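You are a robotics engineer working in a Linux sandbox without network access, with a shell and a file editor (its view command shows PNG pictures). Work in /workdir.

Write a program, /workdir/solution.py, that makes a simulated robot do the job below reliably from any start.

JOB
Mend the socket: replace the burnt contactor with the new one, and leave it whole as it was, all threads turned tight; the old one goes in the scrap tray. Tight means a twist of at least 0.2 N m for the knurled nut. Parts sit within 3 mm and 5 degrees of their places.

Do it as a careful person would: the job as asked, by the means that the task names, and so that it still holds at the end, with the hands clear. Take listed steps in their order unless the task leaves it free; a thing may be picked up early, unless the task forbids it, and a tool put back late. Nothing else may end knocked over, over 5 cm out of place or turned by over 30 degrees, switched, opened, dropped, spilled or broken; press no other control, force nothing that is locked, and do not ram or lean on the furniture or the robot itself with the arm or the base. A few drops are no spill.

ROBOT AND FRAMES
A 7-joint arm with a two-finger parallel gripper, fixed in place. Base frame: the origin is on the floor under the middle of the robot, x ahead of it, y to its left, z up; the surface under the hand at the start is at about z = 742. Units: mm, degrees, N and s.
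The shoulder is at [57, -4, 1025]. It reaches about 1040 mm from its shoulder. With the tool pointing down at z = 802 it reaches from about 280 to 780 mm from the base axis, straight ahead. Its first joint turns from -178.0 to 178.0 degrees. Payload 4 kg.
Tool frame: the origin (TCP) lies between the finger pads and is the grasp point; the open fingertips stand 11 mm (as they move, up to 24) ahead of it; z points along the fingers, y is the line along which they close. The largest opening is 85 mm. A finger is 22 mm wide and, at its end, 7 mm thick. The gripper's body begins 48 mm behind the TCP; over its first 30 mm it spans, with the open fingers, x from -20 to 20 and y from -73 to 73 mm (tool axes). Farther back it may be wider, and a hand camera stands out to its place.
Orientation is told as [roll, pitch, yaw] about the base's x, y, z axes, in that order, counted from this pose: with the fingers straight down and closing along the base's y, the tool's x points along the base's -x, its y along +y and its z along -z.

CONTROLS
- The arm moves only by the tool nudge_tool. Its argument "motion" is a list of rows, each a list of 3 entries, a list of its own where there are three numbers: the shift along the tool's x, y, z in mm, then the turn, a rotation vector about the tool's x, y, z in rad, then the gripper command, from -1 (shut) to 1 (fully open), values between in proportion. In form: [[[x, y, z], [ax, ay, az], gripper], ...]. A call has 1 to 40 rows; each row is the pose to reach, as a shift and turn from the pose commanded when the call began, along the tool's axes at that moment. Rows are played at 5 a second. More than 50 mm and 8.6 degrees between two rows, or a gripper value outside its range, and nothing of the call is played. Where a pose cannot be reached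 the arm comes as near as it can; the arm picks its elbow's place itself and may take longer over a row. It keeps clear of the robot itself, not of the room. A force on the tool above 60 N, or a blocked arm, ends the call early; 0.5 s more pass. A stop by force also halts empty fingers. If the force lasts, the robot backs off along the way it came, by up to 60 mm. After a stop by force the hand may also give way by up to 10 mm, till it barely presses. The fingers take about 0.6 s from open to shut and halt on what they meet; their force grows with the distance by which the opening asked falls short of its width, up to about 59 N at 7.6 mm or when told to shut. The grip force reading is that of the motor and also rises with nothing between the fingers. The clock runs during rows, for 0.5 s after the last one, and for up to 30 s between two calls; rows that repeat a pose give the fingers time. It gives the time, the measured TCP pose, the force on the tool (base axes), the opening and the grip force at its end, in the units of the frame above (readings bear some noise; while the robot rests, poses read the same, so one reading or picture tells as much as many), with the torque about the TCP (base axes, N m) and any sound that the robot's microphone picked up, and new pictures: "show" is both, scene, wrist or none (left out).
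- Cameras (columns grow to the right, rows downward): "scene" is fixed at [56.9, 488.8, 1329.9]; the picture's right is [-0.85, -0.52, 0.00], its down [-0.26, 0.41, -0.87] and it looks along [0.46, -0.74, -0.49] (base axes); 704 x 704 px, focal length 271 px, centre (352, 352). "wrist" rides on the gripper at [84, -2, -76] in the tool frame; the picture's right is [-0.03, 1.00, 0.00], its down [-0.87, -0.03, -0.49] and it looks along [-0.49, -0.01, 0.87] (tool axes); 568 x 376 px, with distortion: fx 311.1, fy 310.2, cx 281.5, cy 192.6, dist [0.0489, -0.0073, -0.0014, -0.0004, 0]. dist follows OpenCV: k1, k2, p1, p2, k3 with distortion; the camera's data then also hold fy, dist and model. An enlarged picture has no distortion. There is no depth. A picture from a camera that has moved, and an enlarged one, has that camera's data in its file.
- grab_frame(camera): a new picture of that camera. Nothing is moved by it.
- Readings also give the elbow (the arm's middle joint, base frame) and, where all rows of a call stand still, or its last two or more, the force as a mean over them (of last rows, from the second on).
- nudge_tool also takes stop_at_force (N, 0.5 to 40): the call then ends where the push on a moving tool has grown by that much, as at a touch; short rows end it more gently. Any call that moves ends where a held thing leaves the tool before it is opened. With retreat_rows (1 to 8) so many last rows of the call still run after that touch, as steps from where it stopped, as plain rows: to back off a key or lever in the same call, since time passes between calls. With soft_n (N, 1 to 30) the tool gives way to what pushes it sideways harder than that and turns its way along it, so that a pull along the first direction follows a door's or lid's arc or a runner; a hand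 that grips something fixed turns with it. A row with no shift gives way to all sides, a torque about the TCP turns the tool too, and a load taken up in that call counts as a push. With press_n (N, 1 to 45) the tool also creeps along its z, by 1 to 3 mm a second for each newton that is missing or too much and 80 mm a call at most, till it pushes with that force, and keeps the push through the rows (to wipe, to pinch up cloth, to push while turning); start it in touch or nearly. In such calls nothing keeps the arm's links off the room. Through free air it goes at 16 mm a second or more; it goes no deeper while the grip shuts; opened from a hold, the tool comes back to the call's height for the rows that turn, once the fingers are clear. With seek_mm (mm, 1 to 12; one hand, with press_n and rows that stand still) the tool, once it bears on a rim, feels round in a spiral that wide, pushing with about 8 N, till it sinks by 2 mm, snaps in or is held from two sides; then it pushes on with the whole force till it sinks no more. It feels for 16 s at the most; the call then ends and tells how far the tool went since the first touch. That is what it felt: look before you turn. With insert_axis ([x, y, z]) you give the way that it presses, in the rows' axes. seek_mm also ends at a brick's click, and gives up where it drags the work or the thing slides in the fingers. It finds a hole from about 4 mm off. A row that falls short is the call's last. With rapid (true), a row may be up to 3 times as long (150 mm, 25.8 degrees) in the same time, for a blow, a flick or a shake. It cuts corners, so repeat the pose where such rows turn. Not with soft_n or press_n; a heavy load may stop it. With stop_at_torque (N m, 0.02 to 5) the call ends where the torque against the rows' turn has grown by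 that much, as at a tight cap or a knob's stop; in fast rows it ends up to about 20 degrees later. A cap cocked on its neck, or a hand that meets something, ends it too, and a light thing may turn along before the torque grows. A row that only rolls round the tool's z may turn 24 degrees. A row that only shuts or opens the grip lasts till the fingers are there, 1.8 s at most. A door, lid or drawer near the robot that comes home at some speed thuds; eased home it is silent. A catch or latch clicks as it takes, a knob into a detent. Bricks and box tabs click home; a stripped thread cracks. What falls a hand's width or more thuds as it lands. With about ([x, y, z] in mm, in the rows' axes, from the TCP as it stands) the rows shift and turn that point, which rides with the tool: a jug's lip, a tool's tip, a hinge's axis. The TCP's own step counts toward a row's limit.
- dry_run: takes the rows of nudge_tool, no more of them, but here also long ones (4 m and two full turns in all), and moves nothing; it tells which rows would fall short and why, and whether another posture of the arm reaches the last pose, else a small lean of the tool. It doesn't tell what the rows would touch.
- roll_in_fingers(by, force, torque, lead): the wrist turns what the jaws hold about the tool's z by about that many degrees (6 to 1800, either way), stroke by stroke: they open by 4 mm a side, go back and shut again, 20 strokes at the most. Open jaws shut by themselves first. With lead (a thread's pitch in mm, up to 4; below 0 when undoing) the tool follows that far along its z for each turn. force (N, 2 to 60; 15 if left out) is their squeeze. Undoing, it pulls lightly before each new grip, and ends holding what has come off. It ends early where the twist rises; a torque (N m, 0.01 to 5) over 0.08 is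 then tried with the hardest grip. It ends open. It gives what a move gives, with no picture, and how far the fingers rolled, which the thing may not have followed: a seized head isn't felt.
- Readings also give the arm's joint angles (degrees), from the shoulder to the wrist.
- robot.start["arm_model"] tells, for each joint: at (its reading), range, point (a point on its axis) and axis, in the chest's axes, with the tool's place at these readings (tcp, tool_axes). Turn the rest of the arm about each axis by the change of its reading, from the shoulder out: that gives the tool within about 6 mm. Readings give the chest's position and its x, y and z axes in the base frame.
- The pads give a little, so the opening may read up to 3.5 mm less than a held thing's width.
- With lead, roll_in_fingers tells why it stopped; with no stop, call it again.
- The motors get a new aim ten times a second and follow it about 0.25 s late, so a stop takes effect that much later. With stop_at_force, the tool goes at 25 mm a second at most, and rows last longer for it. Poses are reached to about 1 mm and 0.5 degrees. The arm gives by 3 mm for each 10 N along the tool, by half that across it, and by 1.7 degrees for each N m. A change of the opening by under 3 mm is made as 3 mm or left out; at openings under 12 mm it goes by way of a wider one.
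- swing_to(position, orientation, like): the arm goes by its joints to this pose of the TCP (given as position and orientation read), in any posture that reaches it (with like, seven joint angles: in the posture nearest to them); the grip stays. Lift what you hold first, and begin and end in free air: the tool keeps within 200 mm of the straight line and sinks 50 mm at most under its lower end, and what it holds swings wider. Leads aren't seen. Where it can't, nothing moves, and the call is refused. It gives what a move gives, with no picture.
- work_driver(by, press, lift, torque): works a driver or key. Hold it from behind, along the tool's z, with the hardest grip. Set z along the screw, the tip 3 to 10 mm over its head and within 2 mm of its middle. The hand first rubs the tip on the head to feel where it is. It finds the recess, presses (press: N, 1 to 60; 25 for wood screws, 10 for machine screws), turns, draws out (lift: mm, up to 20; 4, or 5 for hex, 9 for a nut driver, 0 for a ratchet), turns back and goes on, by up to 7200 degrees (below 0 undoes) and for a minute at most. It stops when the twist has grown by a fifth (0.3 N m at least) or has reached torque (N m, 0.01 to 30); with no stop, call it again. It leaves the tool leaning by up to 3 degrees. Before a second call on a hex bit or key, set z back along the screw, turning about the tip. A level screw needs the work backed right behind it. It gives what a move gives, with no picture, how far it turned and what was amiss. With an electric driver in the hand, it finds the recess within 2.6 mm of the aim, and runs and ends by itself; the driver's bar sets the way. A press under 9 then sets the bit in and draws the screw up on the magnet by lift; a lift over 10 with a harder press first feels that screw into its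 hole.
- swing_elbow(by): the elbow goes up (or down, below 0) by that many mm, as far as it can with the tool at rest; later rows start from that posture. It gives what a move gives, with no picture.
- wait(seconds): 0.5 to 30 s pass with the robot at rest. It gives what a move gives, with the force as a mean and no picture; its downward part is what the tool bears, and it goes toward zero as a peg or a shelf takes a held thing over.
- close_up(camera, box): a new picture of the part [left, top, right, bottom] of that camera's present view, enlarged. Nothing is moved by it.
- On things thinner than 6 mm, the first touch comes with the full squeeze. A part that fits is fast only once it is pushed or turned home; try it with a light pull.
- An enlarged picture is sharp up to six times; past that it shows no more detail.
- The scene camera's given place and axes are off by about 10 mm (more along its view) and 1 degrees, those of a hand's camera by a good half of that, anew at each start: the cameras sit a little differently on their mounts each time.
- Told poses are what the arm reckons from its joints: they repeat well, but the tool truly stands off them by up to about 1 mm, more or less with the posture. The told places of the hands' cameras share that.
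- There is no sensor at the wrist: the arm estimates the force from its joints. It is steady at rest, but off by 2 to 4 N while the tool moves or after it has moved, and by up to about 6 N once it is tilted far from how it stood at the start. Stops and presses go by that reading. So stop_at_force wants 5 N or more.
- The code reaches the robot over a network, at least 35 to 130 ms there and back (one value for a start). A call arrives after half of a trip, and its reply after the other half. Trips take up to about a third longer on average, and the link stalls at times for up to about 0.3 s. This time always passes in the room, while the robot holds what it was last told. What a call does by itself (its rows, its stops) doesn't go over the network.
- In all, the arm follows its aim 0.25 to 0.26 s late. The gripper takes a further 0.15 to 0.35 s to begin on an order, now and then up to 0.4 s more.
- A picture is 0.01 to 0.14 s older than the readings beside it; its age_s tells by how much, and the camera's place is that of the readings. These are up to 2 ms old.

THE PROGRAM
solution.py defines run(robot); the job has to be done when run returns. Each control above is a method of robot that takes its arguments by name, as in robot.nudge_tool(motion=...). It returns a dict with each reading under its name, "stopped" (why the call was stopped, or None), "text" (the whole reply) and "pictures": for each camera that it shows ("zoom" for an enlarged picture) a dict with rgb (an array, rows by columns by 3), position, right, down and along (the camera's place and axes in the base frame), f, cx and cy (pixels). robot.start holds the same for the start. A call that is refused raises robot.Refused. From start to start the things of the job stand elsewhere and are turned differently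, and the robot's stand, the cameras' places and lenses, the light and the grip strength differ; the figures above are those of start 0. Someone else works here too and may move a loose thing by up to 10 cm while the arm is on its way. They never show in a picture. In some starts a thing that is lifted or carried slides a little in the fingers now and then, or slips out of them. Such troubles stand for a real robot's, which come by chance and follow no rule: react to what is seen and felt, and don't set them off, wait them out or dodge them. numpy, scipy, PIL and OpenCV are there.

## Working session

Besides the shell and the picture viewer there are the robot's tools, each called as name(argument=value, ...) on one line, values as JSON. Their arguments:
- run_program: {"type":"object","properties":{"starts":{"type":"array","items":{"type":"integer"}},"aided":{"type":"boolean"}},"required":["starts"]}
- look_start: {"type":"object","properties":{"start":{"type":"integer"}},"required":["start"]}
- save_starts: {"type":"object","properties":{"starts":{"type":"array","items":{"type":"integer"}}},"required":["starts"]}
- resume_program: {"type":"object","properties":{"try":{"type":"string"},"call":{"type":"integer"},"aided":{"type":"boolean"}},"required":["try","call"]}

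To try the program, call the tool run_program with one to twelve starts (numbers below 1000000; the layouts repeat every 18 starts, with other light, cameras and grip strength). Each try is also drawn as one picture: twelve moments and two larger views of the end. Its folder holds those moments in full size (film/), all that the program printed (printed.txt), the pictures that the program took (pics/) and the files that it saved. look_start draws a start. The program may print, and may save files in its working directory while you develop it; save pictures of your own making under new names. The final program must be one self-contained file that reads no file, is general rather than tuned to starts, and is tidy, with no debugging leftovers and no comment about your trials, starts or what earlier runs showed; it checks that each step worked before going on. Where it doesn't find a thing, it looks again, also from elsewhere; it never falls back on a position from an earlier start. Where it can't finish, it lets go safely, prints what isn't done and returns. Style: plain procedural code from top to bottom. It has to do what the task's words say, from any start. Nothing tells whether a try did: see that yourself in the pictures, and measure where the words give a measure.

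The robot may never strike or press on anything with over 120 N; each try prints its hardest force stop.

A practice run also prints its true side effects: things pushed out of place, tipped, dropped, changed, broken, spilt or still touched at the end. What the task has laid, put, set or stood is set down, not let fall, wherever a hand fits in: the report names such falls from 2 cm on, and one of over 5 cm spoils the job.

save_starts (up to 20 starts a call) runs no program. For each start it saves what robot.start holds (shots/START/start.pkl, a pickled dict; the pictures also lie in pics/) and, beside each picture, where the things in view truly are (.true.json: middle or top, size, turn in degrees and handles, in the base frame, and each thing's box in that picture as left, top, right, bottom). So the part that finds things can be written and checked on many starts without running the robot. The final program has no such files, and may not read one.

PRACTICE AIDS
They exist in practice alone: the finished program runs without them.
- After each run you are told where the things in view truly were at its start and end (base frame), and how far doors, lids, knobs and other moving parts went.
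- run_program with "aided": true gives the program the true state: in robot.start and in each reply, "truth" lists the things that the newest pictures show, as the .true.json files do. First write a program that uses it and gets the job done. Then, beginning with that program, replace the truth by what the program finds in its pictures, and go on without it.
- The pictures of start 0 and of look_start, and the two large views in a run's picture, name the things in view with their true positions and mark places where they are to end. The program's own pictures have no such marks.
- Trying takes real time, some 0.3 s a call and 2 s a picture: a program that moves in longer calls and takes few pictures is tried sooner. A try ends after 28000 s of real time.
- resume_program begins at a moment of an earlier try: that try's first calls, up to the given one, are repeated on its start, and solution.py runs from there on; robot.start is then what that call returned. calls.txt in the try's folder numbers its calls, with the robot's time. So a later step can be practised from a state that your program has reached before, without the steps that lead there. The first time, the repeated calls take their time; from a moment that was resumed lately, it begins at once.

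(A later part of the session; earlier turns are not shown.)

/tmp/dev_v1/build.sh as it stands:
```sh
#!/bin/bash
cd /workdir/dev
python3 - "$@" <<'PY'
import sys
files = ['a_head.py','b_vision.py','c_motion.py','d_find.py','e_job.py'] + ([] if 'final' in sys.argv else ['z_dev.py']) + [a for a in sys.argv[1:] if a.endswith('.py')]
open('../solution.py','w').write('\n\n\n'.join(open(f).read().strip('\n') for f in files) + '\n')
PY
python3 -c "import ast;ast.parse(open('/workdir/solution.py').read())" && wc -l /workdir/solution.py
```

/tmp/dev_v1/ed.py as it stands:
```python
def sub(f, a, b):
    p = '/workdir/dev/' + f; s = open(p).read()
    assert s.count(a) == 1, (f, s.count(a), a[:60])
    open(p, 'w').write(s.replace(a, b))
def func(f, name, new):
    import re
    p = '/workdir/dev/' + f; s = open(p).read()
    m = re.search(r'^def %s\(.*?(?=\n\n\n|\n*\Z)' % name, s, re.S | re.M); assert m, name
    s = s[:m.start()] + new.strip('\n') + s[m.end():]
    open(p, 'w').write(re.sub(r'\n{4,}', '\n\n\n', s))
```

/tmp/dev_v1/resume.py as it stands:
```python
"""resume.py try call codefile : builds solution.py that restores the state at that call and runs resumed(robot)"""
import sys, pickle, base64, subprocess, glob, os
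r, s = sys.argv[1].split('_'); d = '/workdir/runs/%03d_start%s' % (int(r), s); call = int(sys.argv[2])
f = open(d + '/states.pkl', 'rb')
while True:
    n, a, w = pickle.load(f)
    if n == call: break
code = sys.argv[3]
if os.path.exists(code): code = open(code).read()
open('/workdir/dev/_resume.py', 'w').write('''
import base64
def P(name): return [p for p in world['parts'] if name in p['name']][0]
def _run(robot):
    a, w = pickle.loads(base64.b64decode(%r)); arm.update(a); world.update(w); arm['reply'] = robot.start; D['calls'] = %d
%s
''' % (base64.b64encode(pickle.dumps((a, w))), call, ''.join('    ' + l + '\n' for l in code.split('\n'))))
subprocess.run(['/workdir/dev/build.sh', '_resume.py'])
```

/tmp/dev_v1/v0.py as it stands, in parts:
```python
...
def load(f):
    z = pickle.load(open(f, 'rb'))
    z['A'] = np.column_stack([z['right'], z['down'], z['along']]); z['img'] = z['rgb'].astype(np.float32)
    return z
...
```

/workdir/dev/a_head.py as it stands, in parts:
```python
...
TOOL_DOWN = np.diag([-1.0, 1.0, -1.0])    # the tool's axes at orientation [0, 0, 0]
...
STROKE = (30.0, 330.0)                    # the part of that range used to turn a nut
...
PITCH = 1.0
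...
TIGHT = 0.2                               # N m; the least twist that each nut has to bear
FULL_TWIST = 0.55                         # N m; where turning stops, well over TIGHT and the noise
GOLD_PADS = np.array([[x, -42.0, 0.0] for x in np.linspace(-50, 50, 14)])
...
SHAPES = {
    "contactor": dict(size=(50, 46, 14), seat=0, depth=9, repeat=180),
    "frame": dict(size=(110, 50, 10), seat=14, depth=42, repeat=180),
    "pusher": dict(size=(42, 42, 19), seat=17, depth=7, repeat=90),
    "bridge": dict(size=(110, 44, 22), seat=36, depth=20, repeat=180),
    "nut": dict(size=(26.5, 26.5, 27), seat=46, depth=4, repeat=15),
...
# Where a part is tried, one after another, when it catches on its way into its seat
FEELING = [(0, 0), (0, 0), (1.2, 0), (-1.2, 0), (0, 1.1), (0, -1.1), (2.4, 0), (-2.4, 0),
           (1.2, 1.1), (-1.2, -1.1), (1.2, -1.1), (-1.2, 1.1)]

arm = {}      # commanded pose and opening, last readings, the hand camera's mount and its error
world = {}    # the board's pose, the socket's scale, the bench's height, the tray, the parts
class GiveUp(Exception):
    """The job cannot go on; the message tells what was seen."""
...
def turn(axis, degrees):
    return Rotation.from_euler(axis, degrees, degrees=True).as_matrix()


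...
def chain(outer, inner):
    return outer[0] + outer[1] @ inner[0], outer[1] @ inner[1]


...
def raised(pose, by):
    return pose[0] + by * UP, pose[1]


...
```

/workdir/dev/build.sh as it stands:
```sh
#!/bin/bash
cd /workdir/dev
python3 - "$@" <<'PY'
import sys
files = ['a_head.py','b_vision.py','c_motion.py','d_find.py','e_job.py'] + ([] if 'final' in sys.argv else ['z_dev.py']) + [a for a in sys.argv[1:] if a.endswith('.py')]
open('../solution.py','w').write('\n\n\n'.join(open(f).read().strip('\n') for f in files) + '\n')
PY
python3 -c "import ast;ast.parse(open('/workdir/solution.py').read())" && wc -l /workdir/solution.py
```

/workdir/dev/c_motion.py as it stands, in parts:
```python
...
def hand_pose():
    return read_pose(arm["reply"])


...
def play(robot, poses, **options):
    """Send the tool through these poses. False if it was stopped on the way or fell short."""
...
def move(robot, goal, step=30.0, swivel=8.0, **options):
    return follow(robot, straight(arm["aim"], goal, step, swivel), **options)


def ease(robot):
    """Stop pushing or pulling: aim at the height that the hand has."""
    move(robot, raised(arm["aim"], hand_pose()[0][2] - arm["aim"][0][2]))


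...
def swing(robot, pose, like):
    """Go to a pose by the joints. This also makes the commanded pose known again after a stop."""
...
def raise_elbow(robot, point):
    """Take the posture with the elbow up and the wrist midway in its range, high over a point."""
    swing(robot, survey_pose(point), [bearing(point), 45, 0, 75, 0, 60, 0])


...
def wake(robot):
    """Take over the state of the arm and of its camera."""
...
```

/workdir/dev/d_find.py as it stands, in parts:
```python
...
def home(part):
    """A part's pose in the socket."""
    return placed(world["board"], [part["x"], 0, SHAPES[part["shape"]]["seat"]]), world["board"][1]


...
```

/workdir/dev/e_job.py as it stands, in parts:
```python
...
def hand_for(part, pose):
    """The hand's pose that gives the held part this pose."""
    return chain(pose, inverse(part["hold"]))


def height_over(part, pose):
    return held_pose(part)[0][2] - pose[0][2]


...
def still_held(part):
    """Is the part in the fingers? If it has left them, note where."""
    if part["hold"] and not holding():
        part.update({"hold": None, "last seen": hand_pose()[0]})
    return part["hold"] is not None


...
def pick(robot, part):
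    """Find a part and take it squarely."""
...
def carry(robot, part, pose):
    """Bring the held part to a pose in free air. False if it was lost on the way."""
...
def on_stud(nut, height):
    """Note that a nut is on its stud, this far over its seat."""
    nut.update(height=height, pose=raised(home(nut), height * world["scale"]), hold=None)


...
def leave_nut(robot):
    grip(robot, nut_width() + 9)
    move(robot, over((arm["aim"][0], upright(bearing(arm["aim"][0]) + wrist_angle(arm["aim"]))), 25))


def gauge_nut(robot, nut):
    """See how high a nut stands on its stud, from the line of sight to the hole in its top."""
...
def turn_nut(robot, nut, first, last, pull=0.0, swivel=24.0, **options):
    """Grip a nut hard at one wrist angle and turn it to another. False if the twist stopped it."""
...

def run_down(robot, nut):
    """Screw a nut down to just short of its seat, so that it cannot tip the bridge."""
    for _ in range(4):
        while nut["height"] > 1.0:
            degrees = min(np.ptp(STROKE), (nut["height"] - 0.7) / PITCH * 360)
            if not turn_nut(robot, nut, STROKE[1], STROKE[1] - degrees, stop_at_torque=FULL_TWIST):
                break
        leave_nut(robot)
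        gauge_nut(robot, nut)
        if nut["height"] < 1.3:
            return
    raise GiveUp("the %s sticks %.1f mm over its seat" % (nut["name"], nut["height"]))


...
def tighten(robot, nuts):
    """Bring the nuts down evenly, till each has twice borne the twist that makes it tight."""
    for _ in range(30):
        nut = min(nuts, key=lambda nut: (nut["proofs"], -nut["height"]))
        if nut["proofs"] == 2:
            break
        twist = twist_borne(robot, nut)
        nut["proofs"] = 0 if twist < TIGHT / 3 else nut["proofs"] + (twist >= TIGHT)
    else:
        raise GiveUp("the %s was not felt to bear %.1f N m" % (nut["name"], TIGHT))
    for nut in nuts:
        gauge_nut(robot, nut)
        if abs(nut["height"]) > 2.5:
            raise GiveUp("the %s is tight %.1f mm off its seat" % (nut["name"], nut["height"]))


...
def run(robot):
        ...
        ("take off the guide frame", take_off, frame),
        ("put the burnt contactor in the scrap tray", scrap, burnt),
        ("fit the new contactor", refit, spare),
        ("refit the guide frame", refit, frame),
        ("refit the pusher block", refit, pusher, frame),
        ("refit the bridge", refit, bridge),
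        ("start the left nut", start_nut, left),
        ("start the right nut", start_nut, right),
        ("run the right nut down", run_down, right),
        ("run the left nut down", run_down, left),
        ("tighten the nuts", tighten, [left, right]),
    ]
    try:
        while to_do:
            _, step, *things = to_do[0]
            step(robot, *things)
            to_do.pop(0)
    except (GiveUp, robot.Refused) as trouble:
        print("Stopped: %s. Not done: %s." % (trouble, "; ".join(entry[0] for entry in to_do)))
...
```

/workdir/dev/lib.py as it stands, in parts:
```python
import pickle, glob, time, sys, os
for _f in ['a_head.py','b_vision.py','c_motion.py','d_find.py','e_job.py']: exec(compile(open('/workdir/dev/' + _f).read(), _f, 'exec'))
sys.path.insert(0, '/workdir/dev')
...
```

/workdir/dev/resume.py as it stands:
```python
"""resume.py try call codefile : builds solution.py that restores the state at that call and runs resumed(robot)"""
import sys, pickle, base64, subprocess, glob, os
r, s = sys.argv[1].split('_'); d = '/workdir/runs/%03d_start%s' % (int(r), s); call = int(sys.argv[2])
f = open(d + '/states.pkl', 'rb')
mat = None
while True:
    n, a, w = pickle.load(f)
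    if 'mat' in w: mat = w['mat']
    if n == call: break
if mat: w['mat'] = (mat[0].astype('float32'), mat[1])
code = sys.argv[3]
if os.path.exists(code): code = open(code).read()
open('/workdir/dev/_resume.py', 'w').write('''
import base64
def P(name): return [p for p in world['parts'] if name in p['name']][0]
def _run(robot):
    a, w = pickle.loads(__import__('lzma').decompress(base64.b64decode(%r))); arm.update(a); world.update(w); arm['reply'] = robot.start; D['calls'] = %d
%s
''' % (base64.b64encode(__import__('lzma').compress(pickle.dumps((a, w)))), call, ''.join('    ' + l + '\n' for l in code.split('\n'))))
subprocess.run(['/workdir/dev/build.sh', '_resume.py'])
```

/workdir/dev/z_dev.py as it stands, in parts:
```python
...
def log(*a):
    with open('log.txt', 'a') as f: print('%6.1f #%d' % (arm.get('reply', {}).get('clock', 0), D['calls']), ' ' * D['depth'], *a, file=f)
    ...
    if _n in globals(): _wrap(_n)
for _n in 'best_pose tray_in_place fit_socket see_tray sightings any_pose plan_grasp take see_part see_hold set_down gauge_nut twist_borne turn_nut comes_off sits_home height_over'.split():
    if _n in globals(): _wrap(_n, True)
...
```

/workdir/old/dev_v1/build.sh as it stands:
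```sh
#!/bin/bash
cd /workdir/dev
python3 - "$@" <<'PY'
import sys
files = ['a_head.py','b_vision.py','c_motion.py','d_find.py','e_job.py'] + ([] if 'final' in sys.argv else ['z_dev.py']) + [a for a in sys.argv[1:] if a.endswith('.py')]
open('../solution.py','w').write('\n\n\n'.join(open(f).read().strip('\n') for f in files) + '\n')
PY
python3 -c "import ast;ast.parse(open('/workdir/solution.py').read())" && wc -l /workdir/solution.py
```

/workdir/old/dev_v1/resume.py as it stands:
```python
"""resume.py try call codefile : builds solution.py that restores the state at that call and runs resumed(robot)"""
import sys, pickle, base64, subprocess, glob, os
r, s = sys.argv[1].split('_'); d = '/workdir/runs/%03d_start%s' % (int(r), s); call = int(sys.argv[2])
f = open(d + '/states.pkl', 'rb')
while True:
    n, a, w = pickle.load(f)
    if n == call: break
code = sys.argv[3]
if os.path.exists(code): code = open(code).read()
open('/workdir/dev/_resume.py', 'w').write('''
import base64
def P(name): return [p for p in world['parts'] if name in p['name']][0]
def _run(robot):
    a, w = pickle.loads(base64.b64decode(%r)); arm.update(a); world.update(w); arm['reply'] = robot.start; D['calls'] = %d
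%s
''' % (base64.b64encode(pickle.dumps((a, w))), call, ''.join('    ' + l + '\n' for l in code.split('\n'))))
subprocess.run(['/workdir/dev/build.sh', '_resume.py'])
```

```bash
cd /workdir/dev; ./L 19_27 548 549 | cut -c1-100; cat > /tmp/c.py <<'EOF'
p = P('frame'); seat = home(p); depth = 42 * world['scale']
def wiggle():
    start = raised(arm['aim'], -2.5)
    play(robot, [(start[0] + turn('z', 40 * i) @ [1.4 * np.sin(np.pi * i / 27), 0, 0], start[1]) for i in range(28)])
def seek():
    play(robot, [arm['aim']] * 2, press_n=10, seek_mm=3); arm['aim'] = hand_pose(); swing(robot, (arm['aim'][0], hand_for(p, seat)[1]), arm['reply']['joint angles'])
for method in (wiggle, seek):
    for offset in ((0, 0), (0.5, 0.5), (1.2, 0), (0, 1.1), (-1.5, -1.5)):
        log('TRY', method.__name__, offset)
        pose = chain(seat, (np.array([*offset, 0.0]), np.eye(3)))
        if not carry(robot, p, raised(pose, depth + 4)): pick(robot, p); continue
        went = move(robot, hand_for(p, raised(pose, depth - 6)), step=1, stop_at_force=6)
        for k in range(4):
            if not went: method()
            went = move(robot, hand_for(p, raised(pose, -4)), step=2.5, stop_at_force=7)
            if height_over(p, pose) < 2: break
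        move(robot, hand_for(p, raised(pose, depth + 12)), step=4)
EOF
python3 resume.py 19_27 $(./L 19_27 548 549 '> insert' | sed -E 's/.*#([0-9]+).*/\1/') /tmp/c.py
```

```text
548.8 #296 < take True hold=<[0.4 0 23.5] T[-0.1 0.1 0 ]>
548.8 #296 < pick hold=<[0.4 0 23.5] T[-0.1 0.1 0 ]>
548.8 #296 > insert guide frame <[669.7 175.8 778.6] [0. 0 -87.9]>
548.8 #297 . nudge 1 [670.1,175.8,855.6] [-0.3,-0.1,-87.7] F [0.2,0.0,-0.9] Mz -0.34 op 50.0 36.1 J3
1724 /workdir/solution.py
```

resume_program(try="019_start27", call=296, aided=true)

```text
start 27: the program ran to its end; ended at 754 s after 87 calls; force stops 0; side effects: wj guide is still touched; picture: runs/020_start27/film.png
truly, at the start (base frame, mm): contactor middle [672.0, -65.0, 756.0], turned -146.0 degrees; guide frame middle [670.0, 176.0, 784.0], turned -88.0 degrees; pusher block middle [670.0, 176.0, 792.0], turned -88.0 degrees; finned bridge middle [670.0, 176.0, 812.0], turned -88.0 degrees; knurled nut middle [668.0, 219.0, 826.0], turned 41.0 degrees; knurled nut middle [671.0, 133.0, 826.0], turned -124.0 degrees; burnt contactor middle [670.0, 176.0, 772.0], turned -88.0 degrees; scrap top [768.0, -65.0, 747.0], turned -95.0 degrees
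truly, at the end (base frame, mm): contactor middle [670.0, 176.0, 772.0], turned -88.0 degrees; guide frame middle [668.0, 178.0, 840.0], turned -88.0 degrees; pusher block middle [397.0, 156.0, 753.0], turned -87.0 degrees; finned bridge middle [478.0, 321.0, 754.0], turned -88.0 degrees; knurled nut middle [490.0, 211.0, 757.0], turned -96.0 degrees; knurled nut middle [495.0, 100.0, 757.0], turned 107.0 degrees; burnt contactor middle [769.0, -64.0, 754.0], turned -20.0 degrees; scrap top [768.0, -65.0, 747.0], turned -95.0 degrees; scrap tray middle [768.0, -65.0, 757.0], turned -95.0 degrees; leaflet middle [978.0, 253.0, 875.0], turned -86.0 degrees
```

```bash
cd /workdir/dev; ./L 20_27 0 2000 'TRY|height_over|hold True|nudge (28|2) ' | sed -E 's/^([0-9.]+) #[0-9]+/\1/; s/ Mz.*J3,7 \[[-0-9,]+\]//; s/\. nudge//' | cut -c1-190
```

```text
548.8 TRY wiggle (0,0)
549.6 < see_hold True hold=<[0.8 -0.1 23.5] T[-0.1 0.1 0 ]>
554.9 < height_over 27.49
554.9  28 [669.4,175.2,826.6] [-0.2,-0.1,-87.9] F [-0.3,2.5,-0.2]
564.3 < height_over -0.71
567.7 TRY wiggle (0.5,0.5)
568.4 < see_hold True hold=<[0.7 0.1 23.5] T[-0.1 0.1 0 ]>
573.6 < height_over 27.89
573.6  28 [669.8,175.0,827.5] [-0.2,0.0,-87.8] F [-1.0,3.8,1.5]
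582.7 < height_over -0.81
586.2 TRY wiggle (1.2,0)
586.9 < see_hold True hold=<[0.5 -0.1 23.5] T[-0.1 0.1 0 ]>
592.2 < height_over 27.50
592.2  28 [669.5,175.0,826.9] [-0.3,0.0,-87.8] F [-0.5,3.2,0.9]
601.8 < height_over -0.80
605.1 TRY wiggle (0,1.1)
605.9 < see_hold True hold=<[0.3 -0.2 23.4] T[-0.1 0.1 0 ]>
611.1 < height_over 27.51
611.1  28 [670.4,175.6,827.3] [-0.4,-0.1,-87.8] F [-3.2,0.3,0.3]
620.4 < height_over -0.78
623.7 TRY wiggle (-1.5,-1.5)
624.5 < see_hold True hold=<[0.3 0.1 23.4] T[-0.1 0.1 0 ]>
627.8  28 [668.8,176.1,840.8] [-0.1,-0.2,-87.8] F [1.9,-0.4,1.1]
636.1 < height_over 27.63
636.1  28 [668.8,176.1,829.6] [0.0,-0.1,-87.8] F [1.8,-0.2,4.0]
643.4 < height_over 27.33
643.4  28 [669.1,176.4,829.2] [0.2,-0.5,-88.0] F [3.1,-0.1,3.7]
650.9 < height_over 27.03
650.9  28 [669.1,176.5,829.0] [0.2,-0.6,-87.9] F [1.1,-1.3,4.7]
658.4 < height_over 26.83
660.3 TRY seek (0,0)
661.1 < see_hold True hold=<[0.3 -0.1 23.4] T[-0.1 0.1 0.1]>
668.6 < height_over -0.75
672.0 TRY seek (0.5,0.5)
672.7 < see_hold True hold=<[0.5 0 23.4] T[-0.1 0.1 0 ]>
678.0 < height_over 26.76
678.0  2 [669.8,175.3,801.1] [-0.3,0.2,-88.5] F [3.9,3.9,7.5] the tool went since the first touch: [-0.5,0.1,0.0]
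697.5  2 {'at_force': 7} [670.2,175.2,801.0] [-0.3,0.1,-87.9] F [-2.2,2.3,5.5]
698.5 < height_over -1.04
702.0 TRY seek (1.2,0)
702.7 < see_hold True hold=<[0.2 -0.1 23.4] T[-0.1 0 0.2]>
708.0 < height_over 27.38
708.0  2 [670.4,175.7,801.3] [-0.3,0.1,-87.8] F [0.6,1.1,0.7] the tool went since the first touch: [-0.2,0.5,-28.4] | stopped in row 2: it sank and bears again,or
714.5  2 {'at_force': 7} [670.4,175.4,801.2] [-0.2,0.1,-87.8] F [0.4,1.8,4.3]
715.5 < height_over -0.82
719.0 TRY seek (0,1.1)
719.8 < see_hold True hold=<[0.3 -0.3 23.4] T[-0.1 0 0.2]>
725.0 < height_over 27.29
725.0  2 [670.3,175.7,800.9] [-0.3,0.2,-87.8] F [-0.7,0.2,0.2] the tool went since the first touch: [-0.2,-0.3,-28.3] | stopped in row 2: it sank and bears again,
731.2  2 {'at_force': 7} [670.4,175.6,800.8] [-0.2,0.1,-87.7] F [-0.3,-0.1,0.5] stopped in row 2: TOUCH
732.5 < height_over -1.21
735.9 TRY seek (-1.5,-1.5)
736.6 < see_hold True hold=<[0.1 0.2 23.2] T[-0.2 -0.4 0.2]>
742.0 < height_over 27.23
742.0  2 [670.1,175.1,800.9] [-0.2,0.3,-87.8] F [-0.6,1.3,1.2] the tool went since the first touch: [1.2,-0.9,-28.3] | stopped in row 2: it sank and bears again,o
749.7  2 {'at_force': 7} [669.3,175.9,801.0] [-0.1,0.4,-87.8] F [1.5,-1.1,4.9]
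750.7 < height_over -0.87
```

```bash
cd /workdir/dev; grep -h "first touch" ../runs/020*/log.txt | cut -c130-500 | head -2; python3 - <<'EOF'
import glob, re, collections
ok = collections.defaultdict(list); bad = collections.defaultdict(list)
for f in glob.glob('/workdir/runs/01[2569]_*/log.txt'):
    name = None; last = None
    for l in open(f):
        m = re.search(r'> insert +\w+ (\w+)', l)
        if m: name = m[1]; last = None
        if not name: continue
        m = re.search(r'< height_over ([-\d.]+)', l)
        if m: last = float(m[1])
        if '< see_hold' in l and last is not None: bad[name].append(round(last,1)); last = None
        if '< insert' in l:
            if 'True' in l: ok[name].append(round(last,1))
            name = None
for n in ok: print(n, 'ok', sorted(ok[n])[:4], sorted(ok[n])[-6:], len(ok[n]), 'caught', sorted(bad[n]))
EOF
```

```text
went since the first touch: [-0.5, 0.1, 0.0]
 went since the first touch: [-0.2, 0.5, -28.4] | stopped in row 2: it sank and bears again, or is held from two sides; the commanded pose is now the measured one
contactor ok [-0.9, -0.9, -0.9, -0.9] [0.1, 0.1, 0.2, 0.3, 0.3, 0.5] 27 caught []
frame ok [-1.3, -1.2, -0.9, -0.9] [-0.1, -0.1, -0.0, 0.1, 0.2, 0.3] 26 caught [22.9, 25.3, 25.3, 25.5, 25.6, 26.3, 26.3, 26.3, 26.3, 26.4, 26.6, 26.6, 26.7, 26.9, 27.0, 27.2, 27.2, 27.2, 27.5, 27.5, 27.9, 28.6, 28.8, 29.4, 29.7, 29.7, 29.8, 39.1, 39.2, 39.2, 39.3, 39.4, 39.4, 39.6, 39.7, 40.0, 40.1, 41.4, 41.4, 44.4]
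block ok [-1.2, -1.1, -0.9, -0.7] [0.1, 0.1, 0.2, 0.3, 0.3, 0.3] 26 caught [4.0, 4.1]
bridge ok [-1.0, -0.9, -0.9, -0.8] [-0.1, -0.0, -0.0, 0.1, 0.1, 0.3] 26 caught [5.8, 18.9]
nut ok [-2.2, -2.0, -2.0, -1.9] [-0.0, -0.0, 0.2, 0.2, 0.3, 0.3] 51 caught [2.8, 2.8, 2.9, 2.9, 2.9, 3.1, 3.6]
```

```bash
cd /workdir/dev; cat > /tmp/e.py <<'EOF'
import sys; sys.path.insert(0, '/workdir/dev')
from ed import *
func('e_job.py', 'insert', '''
def push_in(robot, part, seat, force):
    """Push the held part straight down toward its seat with a force."""
    if still_held(part):
        way = max(height_over(part, seat), 0) + 2 + 0.35 * force
        move(robot, raised(arm["aim"], -way), step=2.5, stop_at_force=force)


def feel_in(robot):
    """Press the held part lightly on the rim where it has caught, and feel round till it sinks."""
    play(robot, [arm["aim"]] * 2, press_n=10, seek_mm=3)
    arm["aim"], arm["aim exact"] = hand_pose(), False


def insert(robot, part, seat):
    """Feel the held part into its seat and push it home. The fingers stay shut."""
    def short_of_home(limit=np.inf):
        return still_held(part) and 1.5 < height_over(part, seat) < limit

    depth = SHAPES[part["shape"]]["depth"] * world["scale"]
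    for offset in FEELING:
        pose = chain(seat, (np.array([*offset, 0.0]), np.eye(3)))
        if not carry(robot, part, raised(pose, depth + 4)):
            return False
        if move(robot, hand_for(part, raised(pose, depth - 6)), step=1, stop_at_force=6):
            push_in(robot, part, seat, 7)
        for _ in range(2):
            if short_of_home():
                feel_in(robot)
                push_in(robot, part, seat, 7)
        for force in (20, 40):
            if short_of_home(depth - min(3.5, depth / 2)):
                push_in(robot, part, seat, force)
        if not still_held(part):
            return False
        if not short_of_home():
            ease(robot)
            return True
        move(robot, raised(arm["aim"], depth + 12 - height_over(part, seat)), step=4)
    return False
''')
sub('a_head.py', '''FEELING = [(0, 0), (0, 0), (1.2, 0), (-1.2, 0), (0, 1.1), (0, -1.1), (2.4, 0), (-2.4, 0),
           (1.2, 1.1), (-1.2, -1.1), (1.2, -1.1), (-1.2, 1.1)]''', '''FEELING = [(0, 0), (0, 0), (1.2, 0), (-1.2, 0), (0, 1.2), (0, -1.2)]''')
sub('a_head.py', 'FULL_TWIST = 0.55 ', 'FULL_TWIST = 0.6  ')
func('e_job.py', 'run_down', '''
def gauge_both(robot, nuts):
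    """See that the nuts, which have been turned alike, stand level. Gives their common height."""
    for nut in nuts:
        gauge_nut(robot, nut)
    heights = [nut["height"] for nut in nuts]
    if np.ptp(heights) > 2.5:
        raise GiveUp("the nuts stand %.1f and %.1f mm over their seats" % tuple(heights))
    for nut in nuts:
        on_stud(nut, np.mean(heights))
    return np.mean(heights)


def run_down(robot, nuts):
    """Screw the nuts down to near their seats; by turns, so that neither tips the bridge."""
    for _ in range(4):
        strokes = int((gauge_both(robot, nuts) - 1.0) / PITCH * 360 / np.ptp(STROKE))
        if strokes < 2:
            return
        for nut in nuts * strokes:
            turn_nut(robot, nut, STROKE[1], STROKE[0], stop_at_torque=FULL_TWIST)
            leave_nut(robot)
    raise GiveUp("the nuts stick %.1f mm over their seats" % nuts[0]["height"])
''')
sub('e_job.py', '''    for nut in nuts:
        gauge_nut(robot, nut)
        if abs(nut["height"]) > 2.5:
            raise GiveUp("the %s is tight %.1f mm off its seat" % (nut["name"], nut["height"]))
''', '''    if abs(gauge_both(robot, nuts)) > 2.5:
        raise GiveUp("the nuts are tight %.1f mm off their seats" % nuts[0]["height"])
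''')
sub('e_job.py', '''    for _ in range(30):
        nut = min''', '''    for _ in range(40):
        nut = min''')
sub('e_job.py', '''        ("run the right nut down", run_down, right),
        ("run the left nut down", run_down, left),
''', '''        ("run the nuts down", run_down, [right, left]),
''')
sub('S', "        elif 'Traceback'", "        elif x.startswith('< feel_in'): out.append('%s:feel-%s' % (t, held))\n        elif 'LOWELBOW' in x and not out[-1].endswith('ELBOW'): out.append(t + ':ELBOW')\n        elif 'Traceback'")
sub('z_dev.py', "sits_home height_over'", "sits_home feel_in height_over'")
EOF
python3 /tmp/e.py; ./C 19_17 630 700 'PIC|sightings|> ' | cut -c1-165 | head -20;  ./C 19_25 478 492 | cut -c1-150 | head -24
```

```text
637.8 PIC k059_gauge_nut ('knurled nut',[661,351,830],817,-150,0)
637.8 < gauge_nut pose=<[661.7 350.4 816.6] [0. 0 -90.]> height=5.33
637.8 < start_nut pose=<[661.7 350.4 816.6] [0. 0 -90.]> height=5.33
637.8 > start_nut right nut
637.8 > pick right nut
637.8 > locate right nut
637.8 < plan_grasp cost -125 sq True op 37 <[502.2 227.7 785. ] T[0 0 -90.]> pose=<[502.2 227.7 747.4] [0 0 -90.]> height=7.00
642.3 PIC k060_see_part
642.3 < best_pose (None,0.00)
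642.3 < best_pose (None,0.00)
642.3 < see_part False pose=<[502.2 227.7 747.4] [0 0 -90.]> height=7.00
645.6 PIC k061_views_round
650.2 PIC k062_views_round
658.1 PIC k063_views_round
658.1 < any_pose (None,0.00) pose=<[502.2 227.7 747.4] [0 0 -90.]> height=7.00
663.6 PIC k064_locate
663.6 < sightings ([517. 317. 759.8],[618.6 202.9 767.1],[577.6 117.6 760.7]) pose=None height=7.00
668.2 PIC k065_views_round
673.1 PIC k066_views_round
680.7 PIC k067_views_round
478.6  1 [473.7,185.9,815.4] [0.3,0.0,-55.2] F [0.4,1.5,0.4] op 60.5 0.2
479.3  11 {9} [474.2,186.1,760.5] [0.2,0.0,-55.1] F [0.3,1.2,1.7] op 60.5 0.1
482.1  1 [474.2,186.1,760.5] [0.2,0.0,-55.1] F [0.3,1.0,1.5] op 38.4 0.1
483.4  1 [474.2,186.1,760.5] [0.2,0.0,-55.1] F [0.3,1.0,1.6] op 60.5 0.1
484.8  6 [474.4,186.4,815.9] [0.0,0.0,-55.2] F [-0.4,1.0,-0.9] op 60.5 0.1
486.5 < take False pose=<[469.3 193.2 731.6] [0. 0 124.8]>
486.5 > locate new contactor
486.5 < plan_grasp cost 36 sq True op 61 <[481.4 175.8 760.4] T[0 0 -55.2]> pose=<[469.3 193.2 731.6] [0. 0 124.8]>
486.5  2 [481.6,176.4,815.7] [-0.1,0.1,-55.2] F [-0.7,0.8,0.6] op 60.5 0.0
487.6  1 [481.6,176.2,815.8] [-0.1,0.0,-55.2] F [-0.7,0.9,0.7] op 60.5 0.0
488.4  1 [481.6,176.2,815.8] [-0.1,0.0,-55.2] F [-0.6,0.9,0.7] op 85.2 0.1
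489.5 PIC k040_see_part ('contactor',[421,231,740],732,126,0)
489.5 < best_pose (None,0.00)
489.5 < best_pose (None,0.00)
489.5 < see_part False pose=<[469.3 193.2 731.6] [0. 0 124.8]>
489.5  14 [497.6,201.6,897.8] [-0.1,0.2,-154.7] F [-0.4,-0.7,0.2] op 85.2 0.0
```

```bash
cd /workdir/dev; python3 - <<'EOF'
import glob, pickle
last = None
for f in sorted(glob.glob('/workdir/runs/019_start17/k*.pkl'))[20:66]:
    z = pickle.load(open(f,'rb')); s = str([(t['centre'], t['tilt']) for t in z['truth'] if 'nut' in t['name']]).replace('.0','')
    if s != last: print(f.split('/')[-1], z['tcp'], s)
    last = s
EOF
```

```text
k021_look_over_mat.pkl [427.7, 258.3, 1091.9] [([502, 387, 761], 0), ([502, 228, 761], 0)]
k044_see_part.pkl [414.1, 168.2, 825.3] [([502, 387, 761], 0), ([516, 317, 761], 180)]
k057_see_hold.pkl [501.7, 386.3, 785.2] [([501, 387, 761], 0), ([516, 317, 761], 180)]
k058_see_hold.pkl [661.4, 351.0, 871.9] [([661, 352, 847], 0), ([516, 317, 761], 180)]
k059_gauge_nut.pkl [662.3, 350.6, 885.2] [([661, 351, 830], 0), ([516, 317, 761], 180)]
```

```bash
cd /workdir; ls runs/019_start17 | sed -n 21,45p | tr '\n' ' '; python3 dev/lib.py 3 0.75 19_17:26 19_17:31 19_17:32 19_17:37 19_17:39 19_17:44
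```

```text
k018_look_over_mat.pkl k019_gauge_nut.pkl k020_see_hold.pkl k021_look_over_mat.pkl k022_see_part.pkl k023_see_hold.pkl k024_see_hold.pkl k025_look_over_mat.pkl k026_see_part.pkl k027_see_hold.pkl k028_see_hold.pkl k029_look_over_mat.pkl k030_see_part.pkl k031_see_hold.pkl k032_see_hold.pkl k033_find_tray.pkl k034_see_part.pkl k035_see_hold.pkl k036_see_hold.pkl k037_tray_in_place.pkl k038_find_tray.pkl k039_see_part.pkl k040_see_part.pkl k041_see_hold.pkl k042_see_hold.pkl 
```

View /workdir/runs/019_start17/film.png

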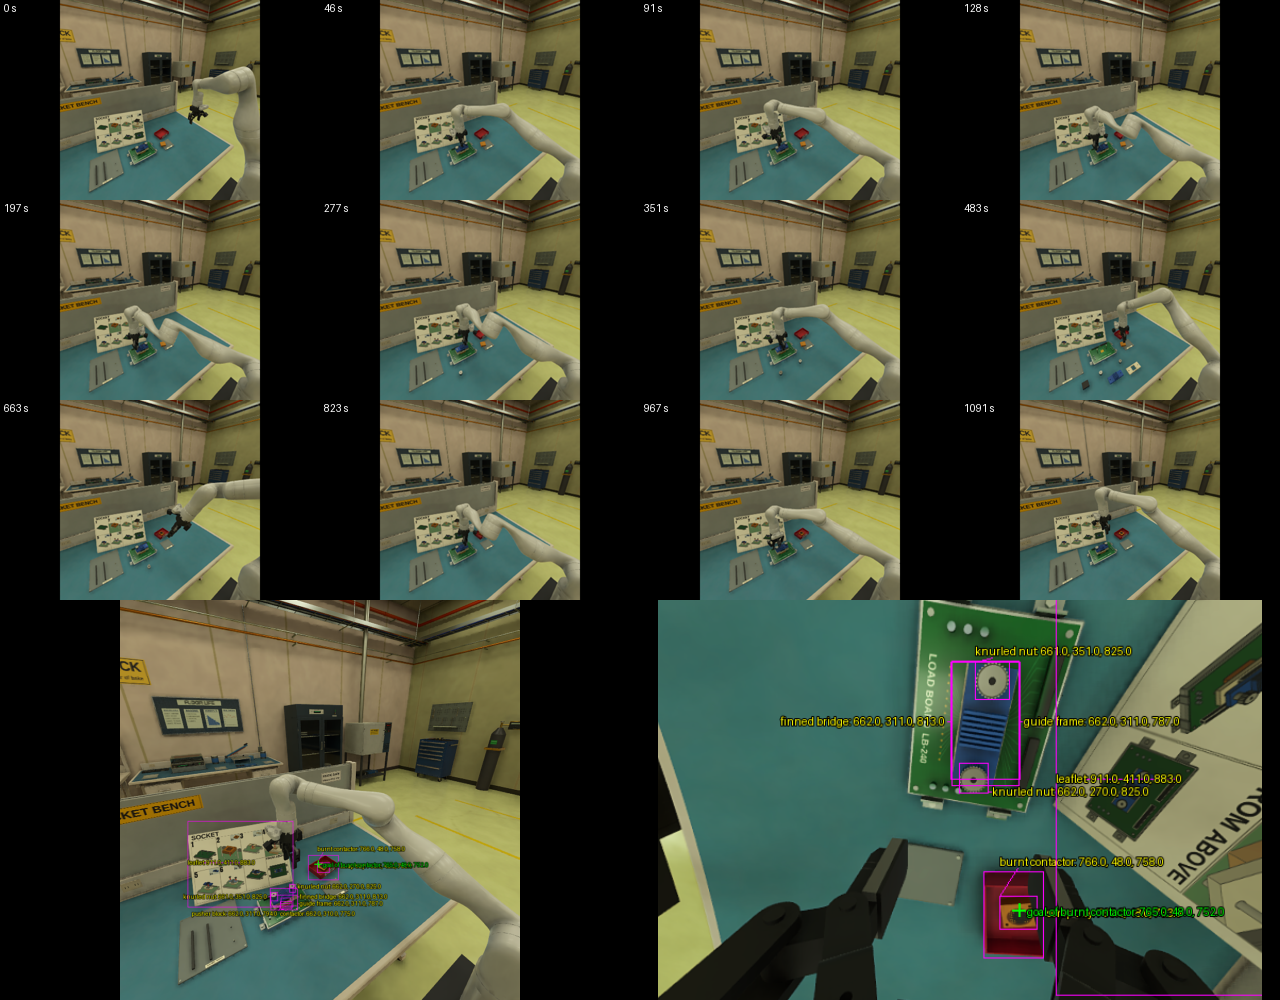

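```bash
cd /workdir/dev; ./C 19_17 0 2000 | awk '/PIC k042/,/PIC k044/' | grep -v "<" | cut -c1-125; python3 - <<'EOF'
import glob, pickle
for k in (38,39,40,41,42,43,44):
    z = pickle.load(open(glob.glob('/workdir/runs/019_start17/k%03d*.pkl' % k)[0],'rb')); print(k, [(t['centre'], t['tilt']) for t in z['truth'] if 'nut' in t['name']])
EOF
```

```text
496.9 PIC k042_see_hold ('contactor',[662,310,795],788,-90,0)
496.9  1 [661.3,310.0,805.6] [0.1,0.3,-90.1] F [1.4,0.9,-0.5] op 43.3 56.2
497.8  10 {6} [661.7,310.2,795.7] [0.1,0.3,-90.1] F [1.1,0.2,-0.3] op 43.3 56.4
500.4  3 {7} [661.7,310.3,794.0] [0.1,0.1,-90.0] F [0.9,0.5,0.4] op 43.3 57.1 row 3: TOUCH
501.9  1 [661.8,310.4,794.0] [0.1,0.1,-90.0] F [0.9,0.7,0.2] op 43.3 56.9
502.7  1 [661.8,310.4,794.0] [0.1,0.1,-90.0] F [1.0,0.7,0.1] op 53.1 0.1
503.8  6 [660.6,310.2,849.0] [0.1,0.1,-90.0] F [1.1,0.2,-2.5] op 53.1 0.0
505.6  1 [660.6,310.2,848.8] [0.1,0.1,-90.0] F [1.2,0.1,-2.5] op 85.3 0.2
506.8 PIC k043_see_part ('contactor',[662,310,775],769,-90,0)
506.8 > refit guide frame
506.8 > pick guide frame
506.8 > locate guide frame
506.8  11 [414.4,167.9,828.5] [0.3,0.2,-90.1] F [1.0,-1.6,0.0] op 85.3 0.0 heard: thud
509.7 . swing 0 [414.1,168.1,827.5] [0.1,0.2,-90.0] F [0.8,-1.8,-0.1] op 85.3 0.0
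510.5  1 [414.1,168.2,825.3] [0.1,0.2,-90.0] F [1.1,-1.9,0.3] op 85.3 0.2
511.3 PIC k044_see_part ('knurled nut',[516,317,761],748,-116,180)
38 [([502.0, 387.0, 761.0], 0), ([502.0, 228.0, 761.0], 0)]
39 [([502.0, 387.0, 761.0], 0), ([502.0, 228.0, 761.0], 0)]
40 [([502.0, 387.0, 761.0], 0), ([502.0, 228.0, 761.0], 0)]
41 [([502.0, 387.0, 761.0], 0), ([502.0, 228.0, 761.0], 0)]
42 [([502.0, 387.0, 761.0], 0), ([502.0, 228.0, 761.0], 0)]
43 [([502.0, 387.0, 761.0], 0), ([502.0, 228.0, 761.0], 0)]
44 [([502.0, 387.0, 761.0], 0), ([516.0, 317.0, 761.0], 180)]
```

```bash
cd /workdir; ls runs | tr '\n' ' ' | cut -c1-400; ls runs/002_start0 runs/002_start0/pics runs/001* 2>/dev/null | tr '\n' ' ' | cut -c1-900
```

```text
002_start0 003_start0 004_start0 005_start0 005_start18 006_start0 007_start0 008_start0 008_start1 008_start11 008_start13 008_start14 008_start16 008_start17 008_start3 008_start4 008_start7 008_start8 008_start9 009_start0 009_start1 009_start4 010_start0 010_start1 010_start13 010_start14 010_start4 010_start8 011_start0 012_start0 012_start1 012_start13 012_start14 012_start4 012_start8 013_s
runs/002_start0: calls.txt film film.png pics printed.txt solution.py  runs/002_start0/pics: 000_scene.json 000_scene.png 000_wrist.json 000_wrist.png 001_zoom.json 001_zoom.png 003_wrist.json 003_wrist.png 004_zoom.json 004_zoom.png 005_zoom.json 005_zoom.png 006_zoom.json 006_zoom.png 007_zoom.json 007_zoom.png 009_wrist.json 009_wrist.png 010_zoom.json 010_zoom.png 013_wrist.json 013_wrist.png 014_zoom.json 014_zoom.png 016_wrist.json 016_wrist.png 017_zoom.json 017_zoom.png 020_wrist.json 020_wrist.png 021_zoom.json 021_zoom.png 023_wrist.json 023_wrist.png 024_zoom.json 024_zoom.png 027_wrist.json 027_wrist.png 028_zoom.json 028_zoom.png 030_wrist.json 030_wrist.png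 031_zoom.json 031_zoom.png 
```

```bash
cd /workdir/dev; cat > leaf.py <<'EOF'
def _run(robot):
    wake(robot)
    t = {t['name']: t for t in robot.start['truth']}['guide frame']; c = np.array(t['centre']); way = t['yaw'] + 90
    raise_elbow(robot, c)
    move(robot, (c + turn('z', way) @ [-20, 0, 130], turn('xyz', [0, 100, way + 180]) @ TOOL_DOWN))
    robot.close_up(camera='wrist', box=[60, 0, 508, 296])
EOF
./build.sh leaf.py
```

```text
1733 /workdir/solution.py
```

run_program(starts=[0,1,20,23], aided=true)

```text
start 0: the program ran to its end; ended at 15 s after 3 calls; force stops 0; side effects: none; picture: runs/021_start0/film.png
truly, at the start (base frame, mm): contactor middle [503.0, -26.0, 755.0], turned 178.0 degrees; guide frame middle [603.0, 170.0, 786.0], turned -95.0 degrees; pusher block middle [603.0, 170.0, 794.0], turned -95.0 degrees; finned bridge middle [603.0, 170.0, 816.0], turned -95.0 degrees; knurled nut middle [607.0, 216.0, 829.0], turned -95.0 degrees; knurled nut middle [599.0, 125.0, 830.0], turned 46.0 degrees; burnt contactor middle [603.0, 170.0, 773.0], turned -95.0 degrees; scrap top [663.0, -83.0, 746.0], turned -86.0 degrees; scrap tray middle [663.0, -83.0, 756.0], turned -86.0 degrees
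truly, at the end (base frame, mm): contactor middle [503.0, -26.0, 755.0], turned 178.0 degrees; guide frame middle [603.0, 170.0, 786.0], turned -95.0 degrees; pusher block middle [603.0, 170.0, 794.0], turned -95.0 degrees; finned bridge middle [603.0, 170.0, 816.0], turned -95.0 degrees; knurled nut middle [607.0, 216.0, 829.0], turned -95.0 degrees; knurled nut middle [599.0, 125.0, 830.0], turned 46.0 degrees; burnt contactor middle [603.0, 170.0, 773.0], turned -95.0 degrees; scrap top [663.0, -83.0, 746.0], turned -86.0 degrees; scrap tray middle [663.0, -83.0, 756.0], turned -86.0 degrees; leaflet middle [885.0, 84.0, 882.0], turned -94.0 degrees

start 1: the program ran to its end; ended at 11 s after 3 calls; force stops 0; side effects: none; picture: runs/021_start1/film.png
truly, at the start (base frame, mm): contactor middle [598.0, 74.0, 761.0], turned 31.0 degrees; guide frame middle [685.0, 294.0, 788.0], turned -95.0 degrees; pusher block middle [685.0, 294.0, 796.0], turned -95.0 degrees; finned bridge middle [685.0, 294.0, 816.0], turned -95.0 degrees; knurled nut middle [689.0, 336.0, 828.0], turned -95.0 degrees; knurled nut middle [681.0, 251.0, 830.0], turned 67.0 degrees; burnt contactor middle [685.0, 294.0, 776.0], turned -95.0 degrees; scrap top [768.0, 46.0, 751.0], turned -100.0 degrees
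truly, at the end (base frame, mm): contactor middle [598.0, 74.0, 761.0], turned 31.0 degrees; guide frame middle [685.0, 294.0, 788.0], turned -95.0 degrees; finned bridge middle [685.0, 294.0, 816.0], turned -95.0 degrees; knurled nut middle [689.0, 336.0, 828.0], turned -95.0 degrees; knurled nut middle [681.0, 251.0, 830.0], turned 67.0 degrees; burnt contactor middle [685.0, 294.0, 776.0], turned -95.0 degrees; scrap top [768.0, 46.0, 751.0], turned -100.0 degrees; scrap tray middle [768.0, 46.0, 762.0], turned -100.0 degrees; leaflet middle [969.0, 195.0, 886.0], turned -91.0 degrees

start 20: the program ran to its end; ended at 14 s after 3 calls; force stops 0; side effects: none; picture: runs/021_start20/film.png
truly, at the start (base frame, mm): contactor middle [546.0, 34.0, 754.0], turned -38.0 degrees; guide frame middle [572.0, 313.0, 783.0], turned -83.0 degrees; pusher block middle [572.0, 313.0, 791.0], turned -83.0 degrees; finned bridge middle [572.0, 313.0, 812.0], turned -83.0 degrees; knurled nut middle [567.0, 357.0, 825.0], turned -83.0 degrees; knurled nut middle [577.0, 269.0, 826.0], turned 81.0 degrees; burnt contactor middle [572.0, 313.0, 771.0], turned -83.0 degrees; scrap top [688.0, 89.0, 744.0], turned -75.0 degrees
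truly, at the end (base frame, mm): contactor middle [546.0, 34.0, 754.0], turned -38.0 degrees; guide frame middle [572.0, 313.0, 783.0], turned -83.0 degrees; finned bridge middle [572.0, 313.0, 812.0], turned -83.0 degrees; knurled nut middle [567.0, 357.0, 825.0], turned -83.0 degrees; knurled nut middle [577.0, 269.0, 826.0], turned 81.0 degrees; scrap top [688.0, 89.0, 744.0], turned -75.0 degrees; scrap tray middle [688.0, 89.0, 754.0], turned -75.0 degrees; leaflet middle [895.0, 301.0, 863.0], turned -88.0 degrees

start 23: the program ran to its end; ended at 15 s after 3 calls; force stops 0; side effects: none; picture: runs/021_start23/film.png
truly, at the start (base frame, mm): contactor middle [584.0, -58.0, 755.0], turned 139.0 degrees; guide frame middle [600.0, 205.0, 781.0], turned -95.0 degrees; pusher block middle [600.0, 205.0, 788.0], turned -95.0 degrees; finned bridge middle [600.0, 205.0, 808.0], turned -95.0 degrees; knurled nut middle [604.0, 245.0, 821.0], turned -35.0 degrees; knurled nut middle [596.0, 164.0, 820.0], turned -95.0 degrees; burnt contactor middle [600.0, 205.0, 770.0], turned -95.0 degrees; scrap top [696.0, -46.0, 747.0], turned -96.0 degrees
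truly, at the end (base frame, mm): contactor middle [584.0, -58.0, 755.0], turned 139.0 degrees; guide frame middle [600.0, 205.0, 781.0], turned -95.0 degrees; finned bridge middle [600.0, 205.0, 808.0], turned -95.0 degrees; knurled nut middle [604.0, 245.0, 821.0], turned -35.0 degrees; knurled nut middle [596.0, 164.0, 820.0], turned -95.0 degrees; scrap top [696.0, -46.0, 747.0], turned -96.0 degrees; scrap tray middle [696.0, -46.0, 757.0], turned -96.0 degrees; leaflet middle [894.0, 90.0, 866.0], turned -90.0 degrees
```

```bash
cd /workdir; python3 dev/lib.py 2 1.2 21_0:1 21_1:1 21_20:1 21_23:1
```

```text
(no output)
```

View /tmp/m.png

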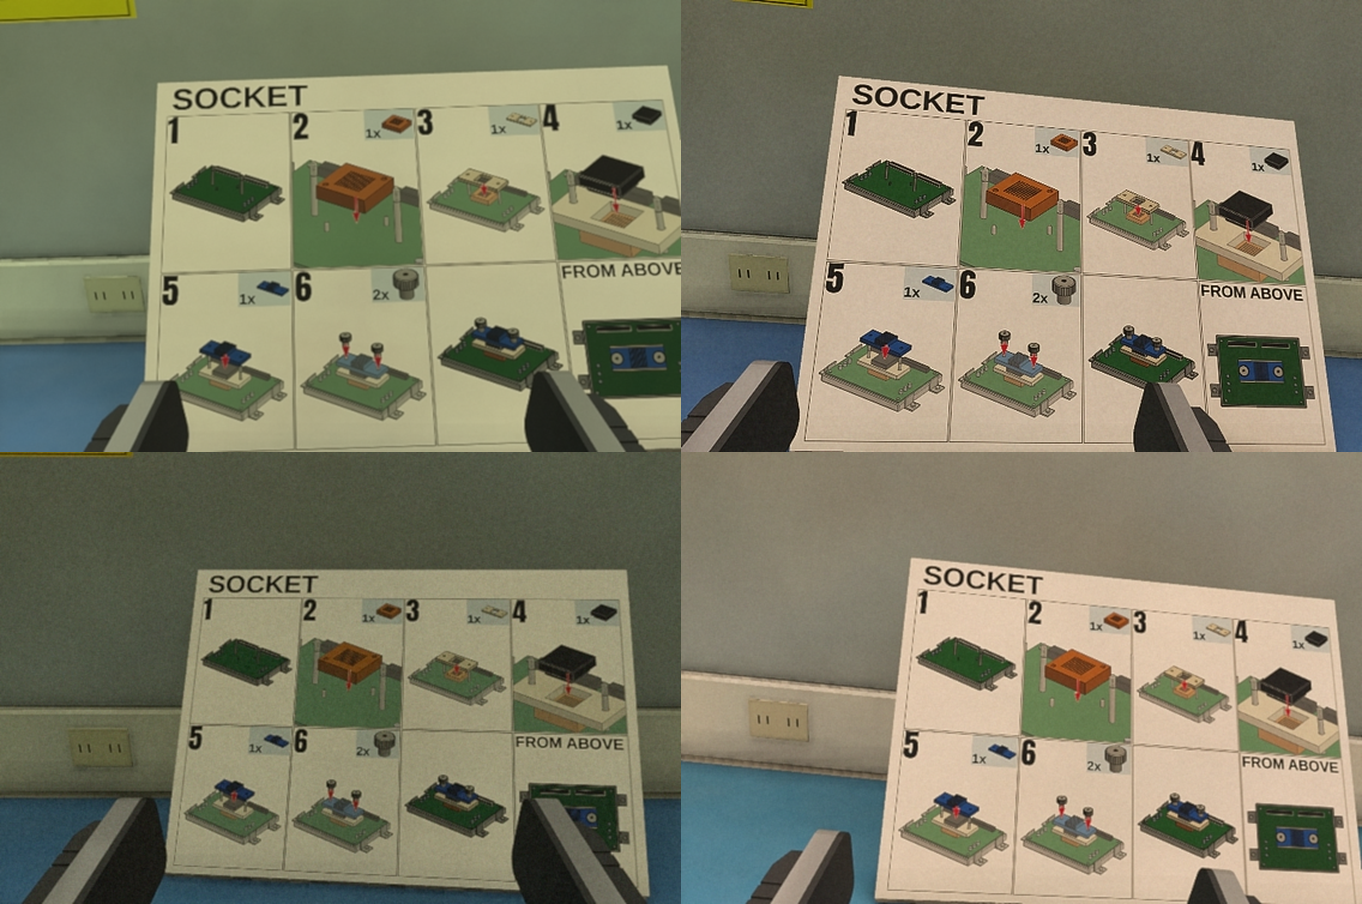

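```bash
cd /workdir/dev; ./build.sh
```

```text
1725 /workdir/solution.py
```

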